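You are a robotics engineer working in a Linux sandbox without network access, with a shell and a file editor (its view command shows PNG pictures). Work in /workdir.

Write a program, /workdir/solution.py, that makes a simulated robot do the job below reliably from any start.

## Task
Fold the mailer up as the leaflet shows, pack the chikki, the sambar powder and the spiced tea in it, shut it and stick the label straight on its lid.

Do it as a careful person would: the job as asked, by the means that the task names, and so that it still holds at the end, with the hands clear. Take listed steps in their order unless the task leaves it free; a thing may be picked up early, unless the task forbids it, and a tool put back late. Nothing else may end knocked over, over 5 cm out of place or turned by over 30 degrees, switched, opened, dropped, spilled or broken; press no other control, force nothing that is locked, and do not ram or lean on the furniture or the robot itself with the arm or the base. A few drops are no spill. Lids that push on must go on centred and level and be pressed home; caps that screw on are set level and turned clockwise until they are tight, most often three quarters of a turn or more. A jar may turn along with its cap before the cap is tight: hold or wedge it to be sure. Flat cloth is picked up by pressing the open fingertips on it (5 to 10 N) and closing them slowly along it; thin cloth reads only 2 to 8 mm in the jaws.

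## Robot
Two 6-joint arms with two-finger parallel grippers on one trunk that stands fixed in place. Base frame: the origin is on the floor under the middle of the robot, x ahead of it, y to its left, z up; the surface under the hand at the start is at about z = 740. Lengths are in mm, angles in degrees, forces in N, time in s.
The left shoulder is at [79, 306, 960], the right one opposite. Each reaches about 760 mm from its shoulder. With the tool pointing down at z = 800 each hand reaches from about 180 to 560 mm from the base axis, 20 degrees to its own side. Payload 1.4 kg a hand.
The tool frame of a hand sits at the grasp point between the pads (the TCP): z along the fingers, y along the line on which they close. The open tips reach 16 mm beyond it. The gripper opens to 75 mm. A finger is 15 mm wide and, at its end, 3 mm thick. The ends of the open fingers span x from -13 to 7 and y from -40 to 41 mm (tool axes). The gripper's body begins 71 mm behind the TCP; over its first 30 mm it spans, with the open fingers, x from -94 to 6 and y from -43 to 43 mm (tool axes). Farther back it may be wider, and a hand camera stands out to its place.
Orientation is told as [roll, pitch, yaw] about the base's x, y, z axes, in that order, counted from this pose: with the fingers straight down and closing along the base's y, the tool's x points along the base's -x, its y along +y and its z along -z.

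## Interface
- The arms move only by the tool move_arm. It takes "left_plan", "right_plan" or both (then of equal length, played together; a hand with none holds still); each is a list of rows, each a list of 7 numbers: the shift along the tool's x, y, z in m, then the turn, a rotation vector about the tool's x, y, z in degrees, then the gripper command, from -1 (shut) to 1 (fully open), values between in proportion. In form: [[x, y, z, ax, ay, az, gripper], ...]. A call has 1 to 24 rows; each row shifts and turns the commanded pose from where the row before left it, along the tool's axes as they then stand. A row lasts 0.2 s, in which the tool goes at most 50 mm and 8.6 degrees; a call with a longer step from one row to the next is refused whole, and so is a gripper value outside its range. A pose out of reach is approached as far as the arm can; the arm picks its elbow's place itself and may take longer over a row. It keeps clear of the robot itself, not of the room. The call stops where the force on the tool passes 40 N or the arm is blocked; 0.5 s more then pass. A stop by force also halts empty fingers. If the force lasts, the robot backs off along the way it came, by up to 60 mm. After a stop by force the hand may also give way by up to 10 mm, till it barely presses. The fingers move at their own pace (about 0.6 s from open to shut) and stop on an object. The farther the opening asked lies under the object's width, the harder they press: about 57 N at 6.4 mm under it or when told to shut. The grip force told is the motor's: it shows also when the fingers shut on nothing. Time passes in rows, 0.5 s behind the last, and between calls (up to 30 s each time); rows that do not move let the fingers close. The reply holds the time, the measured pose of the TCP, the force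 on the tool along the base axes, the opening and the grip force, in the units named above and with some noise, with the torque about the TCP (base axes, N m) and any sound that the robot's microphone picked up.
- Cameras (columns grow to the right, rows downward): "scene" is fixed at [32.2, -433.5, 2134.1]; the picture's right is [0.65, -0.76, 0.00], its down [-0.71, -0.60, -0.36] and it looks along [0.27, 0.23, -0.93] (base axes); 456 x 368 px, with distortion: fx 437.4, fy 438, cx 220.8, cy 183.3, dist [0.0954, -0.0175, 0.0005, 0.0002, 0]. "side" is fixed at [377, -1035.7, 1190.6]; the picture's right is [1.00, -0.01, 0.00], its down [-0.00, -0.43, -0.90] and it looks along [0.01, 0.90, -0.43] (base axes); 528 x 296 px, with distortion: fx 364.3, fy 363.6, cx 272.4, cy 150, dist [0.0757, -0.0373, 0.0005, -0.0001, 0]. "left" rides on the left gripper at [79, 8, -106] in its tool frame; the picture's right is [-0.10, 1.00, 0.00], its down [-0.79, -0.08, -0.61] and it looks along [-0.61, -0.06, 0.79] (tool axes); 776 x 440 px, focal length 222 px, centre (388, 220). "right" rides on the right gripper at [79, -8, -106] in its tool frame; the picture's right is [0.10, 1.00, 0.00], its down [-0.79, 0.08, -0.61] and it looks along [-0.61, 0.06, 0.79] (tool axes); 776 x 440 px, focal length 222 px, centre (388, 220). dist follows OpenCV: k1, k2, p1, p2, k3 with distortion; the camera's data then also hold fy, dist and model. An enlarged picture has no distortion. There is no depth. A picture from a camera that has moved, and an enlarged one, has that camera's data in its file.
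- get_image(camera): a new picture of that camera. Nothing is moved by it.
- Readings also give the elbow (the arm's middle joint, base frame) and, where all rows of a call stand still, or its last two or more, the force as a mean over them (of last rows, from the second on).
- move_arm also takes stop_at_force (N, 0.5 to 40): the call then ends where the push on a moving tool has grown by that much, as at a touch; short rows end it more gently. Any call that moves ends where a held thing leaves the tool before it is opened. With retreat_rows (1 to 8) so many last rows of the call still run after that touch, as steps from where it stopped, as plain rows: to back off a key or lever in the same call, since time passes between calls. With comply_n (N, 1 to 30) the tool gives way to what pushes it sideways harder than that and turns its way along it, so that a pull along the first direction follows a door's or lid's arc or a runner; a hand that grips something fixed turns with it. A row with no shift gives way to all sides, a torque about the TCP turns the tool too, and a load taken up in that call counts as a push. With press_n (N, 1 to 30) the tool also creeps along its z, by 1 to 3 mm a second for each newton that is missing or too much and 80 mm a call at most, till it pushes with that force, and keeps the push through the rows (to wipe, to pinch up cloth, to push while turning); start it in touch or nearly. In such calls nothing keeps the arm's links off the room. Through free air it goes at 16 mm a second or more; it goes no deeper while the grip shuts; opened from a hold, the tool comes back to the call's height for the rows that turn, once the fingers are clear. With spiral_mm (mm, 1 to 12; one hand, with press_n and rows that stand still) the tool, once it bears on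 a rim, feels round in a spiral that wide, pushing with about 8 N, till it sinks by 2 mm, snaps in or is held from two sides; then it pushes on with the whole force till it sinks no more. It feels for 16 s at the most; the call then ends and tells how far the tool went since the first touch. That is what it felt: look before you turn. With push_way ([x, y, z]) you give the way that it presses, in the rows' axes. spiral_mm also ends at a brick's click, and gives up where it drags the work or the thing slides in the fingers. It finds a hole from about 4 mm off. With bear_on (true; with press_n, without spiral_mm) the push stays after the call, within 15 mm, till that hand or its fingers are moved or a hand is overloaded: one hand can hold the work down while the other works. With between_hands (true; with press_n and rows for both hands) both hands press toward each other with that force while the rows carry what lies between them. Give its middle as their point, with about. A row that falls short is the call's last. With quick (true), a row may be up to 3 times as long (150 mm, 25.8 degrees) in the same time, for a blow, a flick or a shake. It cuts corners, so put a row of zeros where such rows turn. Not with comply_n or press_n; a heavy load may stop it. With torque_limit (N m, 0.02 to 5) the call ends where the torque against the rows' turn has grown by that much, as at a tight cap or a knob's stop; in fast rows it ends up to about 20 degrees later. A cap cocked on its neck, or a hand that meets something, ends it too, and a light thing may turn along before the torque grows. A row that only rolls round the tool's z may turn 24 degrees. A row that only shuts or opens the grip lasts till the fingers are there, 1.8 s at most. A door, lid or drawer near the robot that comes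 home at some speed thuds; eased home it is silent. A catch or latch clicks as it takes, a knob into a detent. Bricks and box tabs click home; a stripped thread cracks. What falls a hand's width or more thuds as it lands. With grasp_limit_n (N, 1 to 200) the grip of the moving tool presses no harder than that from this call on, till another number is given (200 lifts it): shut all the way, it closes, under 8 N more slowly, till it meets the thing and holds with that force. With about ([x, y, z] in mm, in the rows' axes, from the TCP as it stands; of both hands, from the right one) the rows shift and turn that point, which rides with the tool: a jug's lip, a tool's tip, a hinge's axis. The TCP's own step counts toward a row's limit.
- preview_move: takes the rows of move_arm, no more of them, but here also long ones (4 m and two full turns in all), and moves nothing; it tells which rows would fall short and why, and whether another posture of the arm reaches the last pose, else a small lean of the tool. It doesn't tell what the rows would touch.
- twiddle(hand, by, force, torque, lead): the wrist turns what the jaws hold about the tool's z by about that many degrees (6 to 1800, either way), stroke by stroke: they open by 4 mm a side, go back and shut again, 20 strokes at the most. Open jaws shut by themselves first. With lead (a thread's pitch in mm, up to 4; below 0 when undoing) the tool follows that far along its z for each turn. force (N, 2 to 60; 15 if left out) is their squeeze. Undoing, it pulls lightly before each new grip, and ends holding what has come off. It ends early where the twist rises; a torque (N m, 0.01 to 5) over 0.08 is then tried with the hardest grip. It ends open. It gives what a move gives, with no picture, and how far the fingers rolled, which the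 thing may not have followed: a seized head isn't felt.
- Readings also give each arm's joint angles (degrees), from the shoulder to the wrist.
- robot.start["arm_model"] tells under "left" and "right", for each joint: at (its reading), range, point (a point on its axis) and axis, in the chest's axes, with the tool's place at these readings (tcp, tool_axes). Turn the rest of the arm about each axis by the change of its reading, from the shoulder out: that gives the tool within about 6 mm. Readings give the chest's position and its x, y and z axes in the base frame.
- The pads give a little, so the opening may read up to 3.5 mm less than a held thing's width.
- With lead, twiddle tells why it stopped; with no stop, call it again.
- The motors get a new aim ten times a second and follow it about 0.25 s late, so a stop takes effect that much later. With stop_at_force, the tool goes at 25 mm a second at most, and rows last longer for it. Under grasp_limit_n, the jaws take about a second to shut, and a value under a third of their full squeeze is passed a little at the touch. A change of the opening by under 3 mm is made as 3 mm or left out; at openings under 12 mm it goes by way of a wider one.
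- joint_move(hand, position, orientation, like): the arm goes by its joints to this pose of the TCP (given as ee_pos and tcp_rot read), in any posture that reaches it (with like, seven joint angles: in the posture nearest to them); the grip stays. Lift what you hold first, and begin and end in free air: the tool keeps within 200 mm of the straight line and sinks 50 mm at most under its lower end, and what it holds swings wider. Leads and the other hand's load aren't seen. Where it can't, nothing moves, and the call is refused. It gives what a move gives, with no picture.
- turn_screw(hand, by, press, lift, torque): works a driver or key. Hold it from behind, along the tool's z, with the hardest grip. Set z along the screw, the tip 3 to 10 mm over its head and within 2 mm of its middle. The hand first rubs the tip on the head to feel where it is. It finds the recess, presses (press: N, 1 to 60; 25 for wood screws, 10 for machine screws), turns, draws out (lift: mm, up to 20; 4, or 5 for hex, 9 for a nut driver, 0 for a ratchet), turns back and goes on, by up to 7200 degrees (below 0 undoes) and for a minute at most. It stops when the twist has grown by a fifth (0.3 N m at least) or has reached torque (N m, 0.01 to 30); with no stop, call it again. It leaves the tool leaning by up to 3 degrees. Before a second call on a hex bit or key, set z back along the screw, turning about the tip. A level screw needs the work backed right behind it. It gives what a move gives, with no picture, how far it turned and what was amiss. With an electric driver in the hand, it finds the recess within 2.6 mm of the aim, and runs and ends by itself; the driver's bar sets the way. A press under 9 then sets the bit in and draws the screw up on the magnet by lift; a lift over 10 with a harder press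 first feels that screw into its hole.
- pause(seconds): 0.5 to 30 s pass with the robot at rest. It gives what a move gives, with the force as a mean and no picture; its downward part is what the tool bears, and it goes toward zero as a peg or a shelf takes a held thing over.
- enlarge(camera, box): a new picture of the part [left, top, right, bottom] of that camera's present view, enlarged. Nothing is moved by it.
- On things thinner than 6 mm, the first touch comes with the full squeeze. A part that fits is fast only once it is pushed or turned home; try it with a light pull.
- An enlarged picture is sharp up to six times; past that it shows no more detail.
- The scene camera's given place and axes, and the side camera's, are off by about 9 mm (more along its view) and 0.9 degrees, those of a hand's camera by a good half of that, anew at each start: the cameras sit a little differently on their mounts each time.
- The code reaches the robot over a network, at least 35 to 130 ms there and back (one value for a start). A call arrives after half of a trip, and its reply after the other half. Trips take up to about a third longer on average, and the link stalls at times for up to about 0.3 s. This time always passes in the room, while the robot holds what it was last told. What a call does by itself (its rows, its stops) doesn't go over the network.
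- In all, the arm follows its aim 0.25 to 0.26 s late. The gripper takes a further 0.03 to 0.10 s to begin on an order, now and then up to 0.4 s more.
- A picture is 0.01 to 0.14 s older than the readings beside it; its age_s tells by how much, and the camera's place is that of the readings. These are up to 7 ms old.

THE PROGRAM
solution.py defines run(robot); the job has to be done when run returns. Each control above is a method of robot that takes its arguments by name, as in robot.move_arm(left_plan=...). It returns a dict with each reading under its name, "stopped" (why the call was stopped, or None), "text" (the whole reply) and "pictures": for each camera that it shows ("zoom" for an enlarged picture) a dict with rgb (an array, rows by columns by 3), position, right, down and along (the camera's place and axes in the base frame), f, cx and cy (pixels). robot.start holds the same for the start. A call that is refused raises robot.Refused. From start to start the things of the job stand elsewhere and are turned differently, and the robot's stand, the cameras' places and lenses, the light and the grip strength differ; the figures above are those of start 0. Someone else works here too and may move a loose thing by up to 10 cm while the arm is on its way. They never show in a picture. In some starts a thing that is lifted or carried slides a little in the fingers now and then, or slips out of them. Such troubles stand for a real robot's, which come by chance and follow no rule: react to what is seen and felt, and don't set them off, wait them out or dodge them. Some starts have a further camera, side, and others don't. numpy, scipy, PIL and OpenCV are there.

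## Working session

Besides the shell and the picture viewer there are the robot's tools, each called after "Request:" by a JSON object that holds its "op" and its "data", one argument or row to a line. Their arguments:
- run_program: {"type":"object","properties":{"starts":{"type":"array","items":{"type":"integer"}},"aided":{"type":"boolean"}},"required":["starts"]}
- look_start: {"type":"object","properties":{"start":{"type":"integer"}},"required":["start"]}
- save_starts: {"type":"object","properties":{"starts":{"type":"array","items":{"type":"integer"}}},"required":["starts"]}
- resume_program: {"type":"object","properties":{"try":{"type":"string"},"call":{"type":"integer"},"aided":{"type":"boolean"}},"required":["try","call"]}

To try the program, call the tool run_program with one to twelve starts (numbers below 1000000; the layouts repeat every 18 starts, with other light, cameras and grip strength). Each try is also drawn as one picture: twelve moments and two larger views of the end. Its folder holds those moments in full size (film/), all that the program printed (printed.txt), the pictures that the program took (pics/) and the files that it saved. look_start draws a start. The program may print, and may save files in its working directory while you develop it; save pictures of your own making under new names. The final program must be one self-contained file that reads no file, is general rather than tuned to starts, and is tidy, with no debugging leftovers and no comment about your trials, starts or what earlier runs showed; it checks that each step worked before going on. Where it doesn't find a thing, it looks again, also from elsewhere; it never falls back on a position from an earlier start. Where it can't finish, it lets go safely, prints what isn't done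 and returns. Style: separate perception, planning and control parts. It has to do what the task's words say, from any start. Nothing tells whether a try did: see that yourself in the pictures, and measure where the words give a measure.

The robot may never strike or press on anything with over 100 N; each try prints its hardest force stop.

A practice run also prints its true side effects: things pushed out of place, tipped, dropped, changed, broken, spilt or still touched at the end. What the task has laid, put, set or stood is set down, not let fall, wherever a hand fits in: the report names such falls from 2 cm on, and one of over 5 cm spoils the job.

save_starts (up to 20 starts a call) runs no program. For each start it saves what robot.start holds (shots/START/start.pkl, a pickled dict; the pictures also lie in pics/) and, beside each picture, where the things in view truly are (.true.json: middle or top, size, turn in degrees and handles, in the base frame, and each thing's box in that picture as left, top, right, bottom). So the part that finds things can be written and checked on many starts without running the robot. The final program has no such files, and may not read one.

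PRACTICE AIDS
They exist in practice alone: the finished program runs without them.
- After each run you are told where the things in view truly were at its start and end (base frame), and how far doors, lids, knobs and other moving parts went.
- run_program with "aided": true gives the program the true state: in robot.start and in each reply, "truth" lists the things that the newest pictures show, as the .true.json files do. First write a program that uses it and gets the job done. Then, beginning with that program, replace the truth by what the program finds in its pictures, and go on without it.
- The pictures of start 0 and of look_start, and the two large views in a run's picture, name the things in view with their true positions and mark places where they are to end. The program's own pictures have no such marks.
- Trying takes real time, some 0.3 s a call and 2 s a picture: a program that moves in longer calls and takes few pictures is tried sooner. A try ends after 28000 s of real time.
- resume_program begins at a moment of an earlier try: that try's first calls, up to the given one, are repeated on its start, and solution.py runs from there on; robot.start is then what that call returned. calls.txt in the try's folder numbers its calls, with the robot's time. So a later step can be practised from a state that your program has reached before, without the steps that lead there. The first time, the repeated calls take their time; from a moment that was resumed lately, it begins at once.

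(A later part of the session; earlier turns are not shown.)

```bash
cd /workdir && ls && wc -l parts/* dev/log.py && cat dev/log.py && cat build.sh
```

```text
build.sh
dev
dev_v2
log.txt
parts
parts_v1
parts_v2
pics
runs
shots
solution.py
start0
viz
   118 parts/10_geometry.py
    77 parts/15_mailer.py
   113 parts/20_kinematics.py
    49 parts/25_shapes.py
   104 parts/30_camera.py
   101 parts/32_sketch.py
   160 parts/34_belief.py
   186 parts/36_things.py
   215 parts/38_scene.py
   118 parts/40_room.py
   152 parts/42_aims.py
   552 parts/44_manoeuvres.py
   180 parts/46_layout.py
   132 parts/50_control.py
   264 parts/55_crew.py
   198 parts/60_things.py
   180 parts/62_walls.py
   155 parts/64_lid.py
    97 parts/70_job.py
    96 dev/log.py
  3247 total


# ---------------------------------------------------------------- development logging
import pickle, time, traceback
np.set_printoptions(precision=1,suppress=True,linewidth=200)
LOGF=open('log.txt','w'); DATA=[]; TANG={}; TRUE={}; CREW=[None]; RB=[None]; FAKE=False; STOP_AFTER=None
def P(*a): print(*a,file=LOGF,flush=True)
_print=print
def print(*a,**k):
    _print(*a,**k)
    if not k: _print('!!! #%d'%RB[0].n,*a,file=LOGF,flush=True)
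TNAMES={'mailer front wall':'front','mailer back wall':'back','mailer lid':'lid','mailer tuck flap':'flap'}
for s_,w_ in ((1,'right'),(-1,'left')):
    TNAMES.update({f'mailer {w_} front ear':('front ear',s_),f'mailer {w_} back ear':('back ear',s_),f'mailer {w_} outer wall':('outer',s_),f'mailer {w_} wall top':('top',s_),f'mailer {w_} inner wall':('inner',s_),f'mailer {w_} lid wing':('wing',s_),f'mailer {w_} wing':('wing',s_)})
def short(k): return k if isinstance(k,str) else ''.join(str(w)[0] for w in k[0].split())+('+-'[k[1]<0] if k[0]!='thing' else str(k[1]))
def xyz(F): return '(%.0f %.0f %.0f)'%(F[0,3],F[1,3],heading(F[:,0]))
class Count:
    def __init__(s,robot): s.r,s.n,s.start,s.Refused,s.clock=robot,0,robot.start,robot.Refused,0; s.upd(robot.start)
    def upd(s,r):
        s.clock=r.get('clock',s.clock)
        for t in r.get('truth',[]):
            TRUE[t['name']]=t
            if t['name'] in TNAMES and 'now' in t: TANG[TNAMES[t['name']]]=t['now']
    def __getattr__(s,k):
        def f(**a):
            s.n+=1; r=getattr(s.r,k)(**a); s.upd(r)
            if r.get('stopped'): P('#%d'%s.n,'STOP',k,[x for x in a if 'plan' in x],r['stopped'][:150])
            for l in r.get('text','').split('\n'):
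                if 'heard' in l or 'now the measured' in l: P('#%d'%s.n,'TEXT',l[:150])
            return r
        return f
def shape(names=None):
    c=CREW[0]; t=TRUE.get('mailer'); o='E'+xyz(c.frame)+(' T(%.0f %.0f %.0f t%s)'%(*t['centre'][:2],t['yaw'],t['tilt']) if t else '')
    return o+' '+' '.join('%s=%d/%d'%(short(k),round(v),round(TANG.get(k,0))) for k,v in c.angles.items() if (k in names if names is not None else abs(v)>2.5 or abs(TANG.get(k,0))>2.5) or abs(v-TANG.get(k,v))>7)
def thing(n):
    t=TRUE.get(n); return '%s T(%.0f %.0f %.0f y%.0f t%s)'%(n[:6],*t['centre'],t['yaw'],t.get('tilt')) if t else ''
def brief(v):
    if isinstance(v,tuple): return '('+','.join(map(brief,v))+')'
    if isinstance(v,np.ndarray) and v.shape==(3,3): return 't%d>%d,c%d'%(round(np.degrees(np.arccos(np.clip(-v[2,2],-1,1)))),round(heading(-v[:,2])),round(heading(v[:,0])))
    if isinstance(v,np.ndarray) and v.shape==(4,4): return xyz(v)
    return str(v)
def limits(m,F,blocks,other):
    o=[]
    for a,ch in m.stages():
        q,mar=m.hand.errors.reading_for(a.into(F).tcp); d=Room(F,{**m.angles,**ch},blocks,other,m.touched).eases(arm_balls(m.hand.errors,q,a.gap),m.working); lim=Linkage.LIMITS
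        j=np.minimum(q-lim[:,0],lim[:,1]-q); d['J%d'%(j.argmin()+1) if j.min()<=mar+0.01 else 'reach']=(mar-3)/11; n=min(d,key=d.get); o.append('%.1f%s'%(d[n],short(n)))
    return ' '.join(o)
def wrap_(owner,name,after=None,before=None):
    f=getattr(owner,name) if owner else globals()[name]
    def g(*a,**k):
        if before: before(*a,**k)
        r=f(*a,**k)
        if after: after(r,*a,**k)
        return r
    setattr(owner,name,g) if owner else globals().__setitem__(name,g)
def arg(x): return x.name[0].upper() if isinstance(x,Hand) else short(x) if isinstance(x,(str,tuple)) and len(x) and isinstance(x[0],str) else type(x).__name__ if isinstance(x,Manoeuvre) else ''
for n_ in 'survey calibrate seek_carton pick_up set_down shove drag start_panel fold_front fold_back fold_ear raise_side roll_side seat_side fold_on_lid roll_wing shut_lid take_label lay_label smooth_label stick_label'.split():
    wrap_(None,n_,before=lambda c,*a,n=n_,**k:P('== #%d t%.0f cpu%.0f'%(RB[0].n,RB[0].clock,time.process_time()),n,*[arg(x) for x in a]),
          after=lambda r,c,*a,n=n_,**k:P('   ->',*([thing('label')] if 'label' in n else [thing(x) for x in CARTONS] if n in('pick_up','set_down','seek_carton') else [shape()])))
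wrap_(None,'survey',after=lambda r,c:P('   things',*['%s%s %s'%(n[:6],xyz(b.frame),thing(n)) for n,b in c.scene.cartons.items()],'feeder',xyz(c.scene.feeder),thing('label feeder'),'edge',xyz(c.scene.ground.edge),'leaflet',c.scene.leaflet and xyz(c.scene.leaflet.frame)))
wrap_(None,'choose_place',after=lambda r,st,*a:P('   place',xyz(r),*['%s%s %.2f'%(type(m).__name__[:6],m.hand.name[0].upper(),e) for x in st for e,m in [best_of(x,r,a[3])] if e<0.6]))
wrap_(None,'plan_shove',after=lambda r,h,F,*a:P('   plan_shove',r and (xyz(F@r[0].move),[(n.spot[:2],brief(n.variant)) for n in r])))
wrap_(None,'best_of',after=lambda r,ms,F,bl:isinstance(r[1],Carry) and P('   carry',r[1].hand.name[0].upper(),'%.2f'%r[0],brief(r[1].variant),limits(r[1],F,bl,None)))
wrap_(None,'route',after=lambda r,*a,**k:r[1]<12 and P('   route room %.0f'%r[1],len(r[0])))
wrap_(Crew,'choose',after=lambda r,c,m,o=None:P('   choose',type(m).__name__,m.hand.name[0].upper(),'%.2f'%r,brief(m.variant),limits(m,c.frame,c.scene.blocks(),o) if r<0.6 else ''))
wrap_(Crew,'recover',after=lambda r,c:P('   recovered',shape()))
wrap_(Crew,'park',before=lambda c,h,*a:P('   park',h.name[0].upper()))
wrap_(Crew,'__init__',after=lambda r,c,*a:CREW.__setitem__(0,c))
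wrap_(Crew,'grip',after=lambda r,c,h,*a,**k:P('   #%d grip %.1f'%(RB[0].n,h.gap)))
def went(r,c,h,*aims,**k):
    e=c.miss(h,aims[-1]); F=h.force@c.frame[:3,:3]
    P('     #%d go %s'%(RB[0].n,h.name[0].upper()),aims[-1].place,'e',e,'trim',h.trim,'F',F,'g%.1f'%h.gap,' '.join('%s=%d'%(short(k),round(v)) for k,v in TANG.items() if abs(v-LAST.get(k,0))>1.5)); LAST.update({k:v for k,v in TANG.items() if abs(v-LAST.get(k,0))>1.5})
LAST={}
wrap_(Crew,'go',after=went)
def before_fit(s,shot,guesses=()):
    DATA.append(dict(n=RB[0].n,cam=shot.hand.name,values=s.belief.values.copy(),cov=np.float32(s.belief.covariance),postures=[h.errors.posture for h in s.hands],q=[h.q for h in s.hands],gaps=[h.gap for h in s.hands],palettes={h.name:v for h,v in s.palettes.items()},guesses=list(guesses),ang=dict(TANG),truth=dict(TRUE)))
    s.was=apply(inverse(s.frame)@shot.hand.tcp,(0,0,16))
def after_fit(r,s,shot,guesses=()):
    P('    #%d look %s %s q%.2f/%d'%(RB[0].n,shot.hand.name[0].upper(),r,s.quality,s.points),'d',apply(inverse(s.frame)@shot.hand.tcp,(0,0,16))-s.was,shape(guesses[0] if guesses else ()))
    sk=Fit(s.belief,shot.view,shot.hand.errors,shot.camera).sketch(); im=np.clip(shot.view.rgb,0,255).astype(np.uint8).copy()
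    for p,q in zip(sk.pixels,sk.matches()): cv2.circle(im,(int(p[0]*4),int(p[1]*4)),4,(0,255,0) if q>.4 else (255,0,0),-1,shift=2)
    cv2.putText(im,'%d %s %.2f'%(RB[0].n,shot.hand.name,s.quality),(5,430),0,0.6,(255,255,0),2); cv2.imwrite('look_%04d_%s.jpg'%(RB[0].n,shot.hand.name[0]),im[...,::-1])
wrap_(Scene,'fit',after=after_fit,before=before_fit)
wrap_(Scene,'find_carton',after=lambda r,s,sg,n,*a,**k:P('    find',r,n,xyz(s.cartons[n].frame) if r else '',thing(n)))
wrap_(Scene,'sharpen_carton',after=lambda r,s,n:P('    sharpen',r,xyz(s.cartons[n].frame),thing(n)))
wrap_(Scene,'find_label',after=lambda r,s,*a:P('    label %.2f'%r[1],xyz(r[0]),thing('label')))
_run=run
class Halt(Exception): pass
def run(robot):
    RB[0]=Count(robot)
    if STOP_AFTER:
        for k in list(STEPS)[STOP_AFTER:]: del STEPS[k]
    try: _run(RB[0])
    except Exception: P('CRASH',traceback.format_exc()[-1200:])
    P('END #%d t%.0f cpu%.0f'%(RB[0].n,RB[0].clock,time.process_time()),shape(),thing('label'),*[thing(x) for x in CARTONS])
    pickle.dump(DATA,open('data.pkl','wb'))
#!/bin/bash
# usage: build.sh [extra files appended]
cd /workdir; cat parts/*.py "$@" > solution.py; python3 -c "import ast;ast.parse(open('solution.py').read())"
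```

```bash
cd /workdir && cat parts/50_control* parts/55_crew*
```

```text
# ============================================================================
# Control: the arms
# ============================================================================

def spaced(start, aims, step, turn):
    """The way through some aims, cut into rows of at most this step and turn."""
    rows = []
    for goal in aims:
        change = difference(start.tcp, goal.tcp)
        count = max(np.linalg.norm(change[:3]) / step, np.linalg.norm(change[3:]) / turn,
                    np.linalg.norm(goal.push - start.push) / 2.5, abs(goal.gap - start.gap) / max(step, 8), 0.1)
        count = int(np.ceil(count))
        rows += [start.toward(goal, (i + 1) / count) for i in range(count)]
        start = goal
    return rows


class Hand:
    """One arm: what it reads, what it was told, and where its fingers truly are."""

    FRICTION = vec(0.15, 0.4, 0.35, 0.2, 0.22, 0.15)  # how far each joint trails its command
    STIFFNESS = vec(80, 80, 80, 11, 11, 11) * 1000 * np.pi / 180  # N mm a degree

    def __init__(self, name, start):
        self.name, self.sign = name, 1 if name == "left" else -1
        self.linkage = Linkage(start["arm_model"][name], np.array(start["chest position"]))
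        self.read(start)
        self.errors = Errors(self.linkage, inverse(self.reading) @ camera_pose(start["pictures"][name]))
        self.restart(self.gap)
        self.trim = np.zeros(3)  # added to its aims, against what it was found to miss them by
        self.hold = self.load = None  # how it holds the mailer; points of what it carries, in the tool's frame

    def read(self, reply):
        self.reading = read_pose(reply[self.name + "_ee_pos"], reply[self.name + "_tcp_rot"])
        self.q = self.linkage.solve(self.reading)[0]
        self.force = np.array(reply[self.name + "_wrist_force"])
        self.gap = reply[self.name + "_finger_gap"]

    def restart(self, gap):
        """Takes the measured pose as the commanded one."""
        tcp = self.tcp
        self.aim = Aim(tcp[:3, 3], tcp[:3, :3], gap, (0, 0, 0))
        self.command, self.aim_q, self.lead, self.behind = self.reading, self.q, np.zeros(6), False

    def rebase(self):
        """Puts the aim where the standing command truly leads, after the errors have been estimated anew."""
        tcp = self.errors.true_tcp(self.aim_q)
        self.aim = self.aim.but(place=apply(tcp, self.aim.on), rotation=tcp[:3, :3])

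    @property
    def tcp(self):
        return self.errors.true_tcp(self.q)

    def camera(self):
        return self.tcp @ self.errors.true_mount()

    def balls(self):
        return arm_balls(self.errors, self.q, self.gap)

    def balls_at(self, aim):
        return arm_balls(self.errors, self.errors.reading_for(aim.tcp)[0], aim.gap)

    def margin(self, aim):
        return self.errors.reading_for(aim.tcp)[1]

    def row(self, aim):
        """The row that reaches an aim: each joint leads by its friction and by its share of the push."""
        q, _ = self.errors.reading_for(aim.tcp)
        self.lead = np.clip(self.lead + 3 * (q - self.aim_q), -self.FRICTION, self.FRICTION)
        _, points, axes = self.linkage.chain(q)
        strain = np.cross(axes, aim.place - points) @ aim.push / self.STIFFNESS
        limits = self.linkage.LIMITS
        command = self.linkage.forward(np.clip(q + self.lead + strain, limits[:, 0] + 0.7, limits[:, 1] - 0.7))
        step = difference(self.command, command)
        excess = max(np.linalg.norm(step[:3]) / 49, np.linalg.norm(step[3:]) / 8.4, 1)
        step, self.behind = step / excess, excess > 1
        self.command, self.aim, self.aim_q = self.command @ nudge(step), aim, q
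        return [*(step[:3] / 1000).tolist(), *step[3:].tolist(), float(np.clip(aim.gap / 37.5 - 1, -1, 1))]


class Motion:
    """Moves the hands along ways given as aims in the base frame."""

    def __init__(self, robot):
        self.robot = robot
        self.left, self.right = Hand("left", robot.start), Hand("right", robot.start)
        self.hands = (self.left, self.right)

    def take(self, reply):
        for hand in self.hands:
            hand.read(reply)
        self.reply = reply
        return reply

    def play(self, ways, **options):
        """Plays rows for one hand or both; tells why it stopped, if it did."""
        length = max(len(way) for way in ways.values())
        for start in range(0, length, 24):
            plans = {}
            for hand, way in ways.items():
                rows = (way + [way[-1]] * length)[start:min(length, start + 24)]
                plans[hand.name + "_plan"] = [hand.row(aim) for aim in rows]
            reply = self.take(self.robot.move_arm(**plans, **options))
            if reply["stopped"] or "now the measured one" in reply["text"]:
                for hand in self.hands if reply["stopped"] else ways:
                    hand.restart(hand.aim.gap)
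                return reply["stopped"] or "a pose was out of reach"
        if any(hand.behind for hand in ways):
            return self.play({hand: [hand.aim] * 3 for hand in ways}, **options)
        return None

    def go(self, hand, aims, step=35, turn=6, **options):
        return self.play({hand: spaced(hand.aim, aims, step, turn)}, **options)

    def travel(self, hand, postures, aim, **options):
        """Goes through these postures by the joints, so that the wrist never meets its stops, and ends at an aim."""
        frames = [hand.errors.true_tcp(q) for q in joint_way([hand.aim_q] + postures, 10)[:-1]]
        gaps = np.interp(np.linspace(0, 1, len(frames)), (0.3, 0.7), (hand.aim.gap, aim.gap))
        way = [Aim(frame[:3, 3], frame[:3, :3], gap, (0, 0, 0)) for frame, gap in zip(frames, gaps)]
        return self.go(hand, way + [aim], 45, 8, **options)

    def resync(self, hand):
        """Where the robot has led a hand off its way, takes it to the commanded pose; it must be in free air."""
        off = difference(hand.reading, hand.command)
        if np.linalg.norm(off[:3]) > 9 or np.linalg.norm(off[3:]) > 4:
            try:
                self.take(self.robot.joint_move(hand=hand.name, position=hand.command[:3, 3].tolist(),
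                                                orientation=[float(a) for a in told_angles(hand.command)]))
            except self.robot.Refused:
                hand.restart(hand.aim.gap)
                return "the arm doesn't get to its aim"
        return self.reply["stopped"]


# ============================================================================
# Control: what the two hands do in any step
# ============================================================================

VIEWS = [(310, 150, 0), (360, 300, 18), (400, 130, 25), (300, 400, 5)]  # x, y and pitch of the hands for an overview


class Trouble(Exception):
    """Something in a step didn't go as planned."""


class Unfinished(Exception):
    """A step couldn't be done."""


def require(condition, trouble):
    if not condition:
        raise Trouble(trouble)


class Crew:
    """The two hands at the mailer. Their aims are given in its frame."""

    def __init__(self, robot):
        self.robot, self.motion = robot, Motion(robot)
        self.left, self.right = self.hands = self.motion.hands
        self.scene = Scene(robot, self.hands)
        self.frame, self.angles = self.scene.frame, self.scene.angles
        self.before, self.guesses = {}, []  # the mailer's shape before the present manoeuvre, and some that it may leave
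        self.place = self.needed = None  # where the mailer is to lie, and the balls of the arms at work there
        self.carry = None  # the manoeuvre of a hand that holds a carton

    def other(self, hand):
        return self.right if hand is self.left else self.left

    def local(self, thing):
        """A pose or an aim of the base frame in the mailer's."""
        return thing.into(inverse(self.frame)) if isinstance(thing, Aim) else inverse(self.frame) @ thing

    def here(self, hand):
        """The aim that a hand stands at, without its push."""
        return self.local(hand.aim).moved(-hand.trim).pressing(0)

    def miss(self, hand, aim):
        return apply(self.local(hand.tcp), aim.on) - aim.place

    def wait(self, seconds):
        self.motion.take(self.robot.pause(seconds=seconds))

    # ---- moving

    def go(self, hand, *aims, gain=0.0, may_stop=False, **options):
        """Goes through some aims; a share of what the last is missed by is made up for from then on."""
        way = [aim.moved(hand.trim).into(self.frame) for aim in aims]
        gap = arm_gap(self.other(hand).balls(), np.array([hand.balls_at(aim) for aim in way[::-3]]))
        require(may_stop or gap > -5, "the arms would meet")
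        stop = self.motion.go(hand, way, **options)
        require(may_stop or not stop, stop)
        hand.trim = (hand.trim - gain * self.miss(hand, aims[-1])).clip(-30, 30) * (not stop)
        return stop

    def ease_off(self, hand, *aims, **options):
        """Goes back through some aims, and on the way stops making up for what was missed."""
        trim, hand.trim = hand.trim, np.zeros(3)
        self.go(hand, *[aim.moved(trim * part) for aim, part in zip(aims, np.linspace(1, 0, len(aims)))], **options)

    def together(self, ways, step=20, turn=5):
        """Both hands go through as many aims each, in step."""
        rows, last = {hand: [] for hand in ways}, {hand: hand.aim for hand in ways}
        for goals in zip(*ways.values()):
            goals = {hand: goal.moved(hand.trim).into(self.frame) for hand, goal in zip(ways, goals)}
            count = max(len(spaced(last[hand], [goal], step, turn)) for hand, goal in goals.items())
            for hand, goal in goals.items():
                rows[hand] += [last[hand].toward(goal, (i + 1) / count) for i in range(count)]
            last = goals
        stop = self.motion.play(rows)
        require(not stop, stop)

    def grip(self, hand, aim, least=1.0, rows=4, **options):
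        """Shuts the fingers, which must stop on something."""
        self.go(hand, *[aim] * rows, **options)
        require(hand.gap > least, "the fingers shut on nothing")

    def swing(self, hand, aim, make_way=True):
        """Goes to an aim through free air, round whatever is in the way."""
        self.release(hand)
        goal, other = aim.into(self.frame), self.other(hand)
        if make_way:
            self.make_way(other, hand.balls_at(goal))
        room = Room(self.frame, self.angles, self.scene.blocks(), other.balls())
        way, _ = route(room, hand.errors, hand.aim_q, hand.errors.reading_for(goal.tcp)[0],
                       max(goal.gap, hand.gap), hand.load)
        hand.trim = np.zeros(3)
        options = {"grasp_limit_n": 200} if hand.load is None else {}
        stop = self.motion.travel(hand, way, goal, **options) or self.motion.resync(hand)
        require(not stop, stop)

    def make_way(self, hand, balls):
        if hand.hold is None and arm_gap(hand.balls(), balls) < 40:
            self.park(hand, balls)

    def park(self, hand, balls=None):
        """Takes a hand to its own side of the mailer, from where its camera sees it, and clear of some balls."""
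        x, y = self.frame[:2, 3]
        room = Room(self.frame, self.angles, self.scene.blocks(), self.other(hand).balls() if balls is None else balls)
        aims = [Aim((np.clip(x - 10, 320, 400), hand.sign * (np.clip(hand.sign * y + 230, 200, 400) + out), 875 + up),
                    rot(EX * hand.sign * -15) @ stance(90 * hand.sign), hand.aim.gap)
                for out, up in ((0, 0), (60, 30), (130, 50), (220, 60), (300, 60))]
        self.swing(hand, self.local(max(aims, key=lambda aim: min(room.gap(hand.balls_at(aim)), 45))), make_way=False)

    # ---- looking

    def look(self, hand, guesses=()):
        require(self.scene.look(hand, guesses) is not False, "the mailer isn't where it was")

    def approach(self, hand, aim):
        """Swings to an aim, given as a function, and looks; again if what it depends on has moved."""
        for _ in range(3):
            goal = aim().into(self.frame)
            self.swing(hand, aim())
            self.look(hand)
            if np.linalg.norm(aim().into(self.frame).place - goal.place) < 15:
                return
        raise Trouble("the mailer keeps moving")

    def inspect(self, hand, expected, spread=8):
        """Looks at what a manoeuvre has done to some creases; from farther off too if they don't show."""
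        guesses = between(self.before, expected, (0, 0.35, 0.7, 1.3))
        self.scene.expect(expected, spread)
        self.motion.resync(hand)
        if not self.scene.look(hand, guesses) or min(map(self.scene.belief.spread, expected)) > 0.6 * spread:
            self.park(hand)
            self.look(hand, guesses)

    def overview(self, x, y, pitch):
        """Shots of both cameras from high above the table."""
        for hand in self.hands:
            goal = Aim((x, hand.sign * y, 988), rot(EY * -pitch) @ FINGERS_DOWN, 75 if hand.load is None else 0)
            self.swing(hand, self.local(goal), make_way=False)
        return [self.scene.snap(hand) for hand in self.hands]

    # ---- holding the mailer

    def choose(self, manoeuvre, other_arm=None):
        ease = manoeuvre.choose(self.frame, self.scene.blocks(), other_arm)
        require(ease > -0.7, "there is no room for the hand")
        return ease

    def engage(self, manoeuvre, holder=None, force=17, other_arm=None):
        """Readies a manoeuvre: its hand is freed, and the other one holds the mailer or keeps out of the way."""
        self.choose(manoeuvre, other_arm)
        self.release(manoeuvre.hand)
        other, sweep, shapes = self.other(manoeuvre.hand), manoeuvre.sweep(self.frame), manoeuvre.shapes()
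        self.before, self.guesses = dict(self.angles), between(self.angles, shapes[-1], np.linspace(0, 1, 7))
        if holder is None:
            self.release(other)
            self.make_way(other, sweep)
        elif not self.still_holds(holder, sweep, shapes):
            self.release(other)
            holder.changes = shapes
            self.choose(holder, sweep)
            self.take_hold(holder, force)
        return manoeuvre

    def still_holds(self, holder, sweep, shapes):
        """Whether a hand holds the mailer in this way already, and can stay through a manoeuvre."""
        hand = holder.hand
        rooms = [Room(self.frame, {**self.angles, **shape}, (), sweep, holder.touched) for shape in shapes]
        return (type(hand.hold) is type(holder) and hand.hold.touched == holder.touched
                and all(min(room.eases(hand.balls(), holder.working).values()) > 0.5 for room in rooms))

    def take_hold(self, holder, force):
        take = {Press: self.press, Straddle: self.straddle, EarGrip: self.hold_ear, WallGrip: self.hold_wall}
        take[type(holder)](holder.hand, holder, force)
        holder.hand.hold = holder

    def press(self, hand, press, force):
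        aim = press.aim()
        if aim.place[2] > 10:
            self.approach(hand, lambda: aim.backed(35))
        else:
            self.swing(hand, aim.backed(35))
        self.go(hand, aim.moved(EZ * 8), gain=0.8)
        self.go(hand, aim, aim.pressing(force), step=4)

    def straddle(self, hand, straddle, force):
        self.approach(hand, lambda: straddle.aim(-45, 115, 75))
        self.go(hand, straddle.aim(-45, 40, 75), step=30)
        self.go(hand, straddle.aim(-50, 8, 75), straddle.aim(-52, 0, 75, 3), step=8)
        self.go(hand, straddle.aim(-57, 0, 30, 3), *[straddle.aim(-59, 0, 0, 3)] * 3, straddle.aim(-59, 0, 0, force),
                step=15)
        require(hand.gap > 1, "the fingers shut on nothing")
        self.scene.expect({"base": 0}, 1, 6)

    def hold_ear(self, hand, grip, force):
        self.approach(hand, lambda: grip.aim(22, 50))
        self.go(hand, grip.aim(22, 30), gain=0.8)
        self.go(hand, grip.aim(22), gain=0.5)
        self.grip(hand, grip.aim(0))
        way = zip(np.linspace(self.angles[grip.wall], 91, 6), np.linspace(3, force, 6))
        self.go(hand, *[grip.aim(0, 0, {grip.wall: angle}).pressing(share) for angle, share in way])
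        self.scene.expect({grip.wall: 90}, 2)

    def hold_wall(self, hand, grip, force):
        self.approach(hand, lambda: grip.aim(32, 50))
        self.go(hand, grip.aim(32, 32), gain=0.8)
        self.go(hand, grip.aim(32), gain=0.5)
        self.grip(hand, grip.aim(0), 5)
        self.go(hand, grip.aim(0).pressing(force))

    def release(self, hand):
        if hand.hold is not None:
            self.withdraw(hand, hand.hold.leeway)

    def withdraw(self, hand, distance):
        """Ends a hand's push, lets go of the mailer if it grips it, and draws back along its fingers."""
        aim, hand.hold = self.here(hand), None
        way = [aim]
        if hand.load is None and hand.gap > aim.gap + 0.8:
            aim = aim.but(gap=min(hand.gap + 22, 75))
            way += [aim] * 3
        self.go(hand, *way, aim.moved(EZ * 2), aim.moved(EZ * 5), aim.moved(EZ * 5).backed(distance), may_stop=True)

    # ---- checking

    def attempt(self, what, action):
        try:
            action()
        except Trouble as trouble:
            print(f"{what}: {trouble}")
            self.recover()

    def ensure(self, what, done, action, tries=3, enough=None):
        """Acts till a step is seen to be done. If it never is, goes on only if what was reached is enough."""
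        for _ in range(tries):
            if done():
                return
            self.attempt(what, action)
        if not (enough or done)():
            raise Unfinished(what)

    def stand_clear(self):
        """Takes both hands off whatever they touch, and to the sides."""
        for hand in sorted(self.hands, key=lambda each: each.hold is not None):
            room = Room(self.frame, self.angles, self.scene.blocks())
            if hand.hold is not None or room.gap(hand.balls()) < 12:
                self.withdraw(hand, 70)
        for hand in self.hands:
            try:
                self.park(hand)
            except Trouble:
                self.withdraw(hand, 50)

    def recover(self):
        """Stands clear, and looks at the mailer afresh."""
        self.stand_clear()
        self.scene.belief.loosen(10, 4, [2] + [8] * (len(NAMES) - 1))
        if not all([self.scene.look(hand, self.guesses) for hand in self.hands]):
            try:
                self.scene.seek_mailer(self.overview(*VIEWS[0]), self.scene.belief.values[3] + np.r_[-60:61:4], 200)
            except Trouble:
                self.stand_clear()
```

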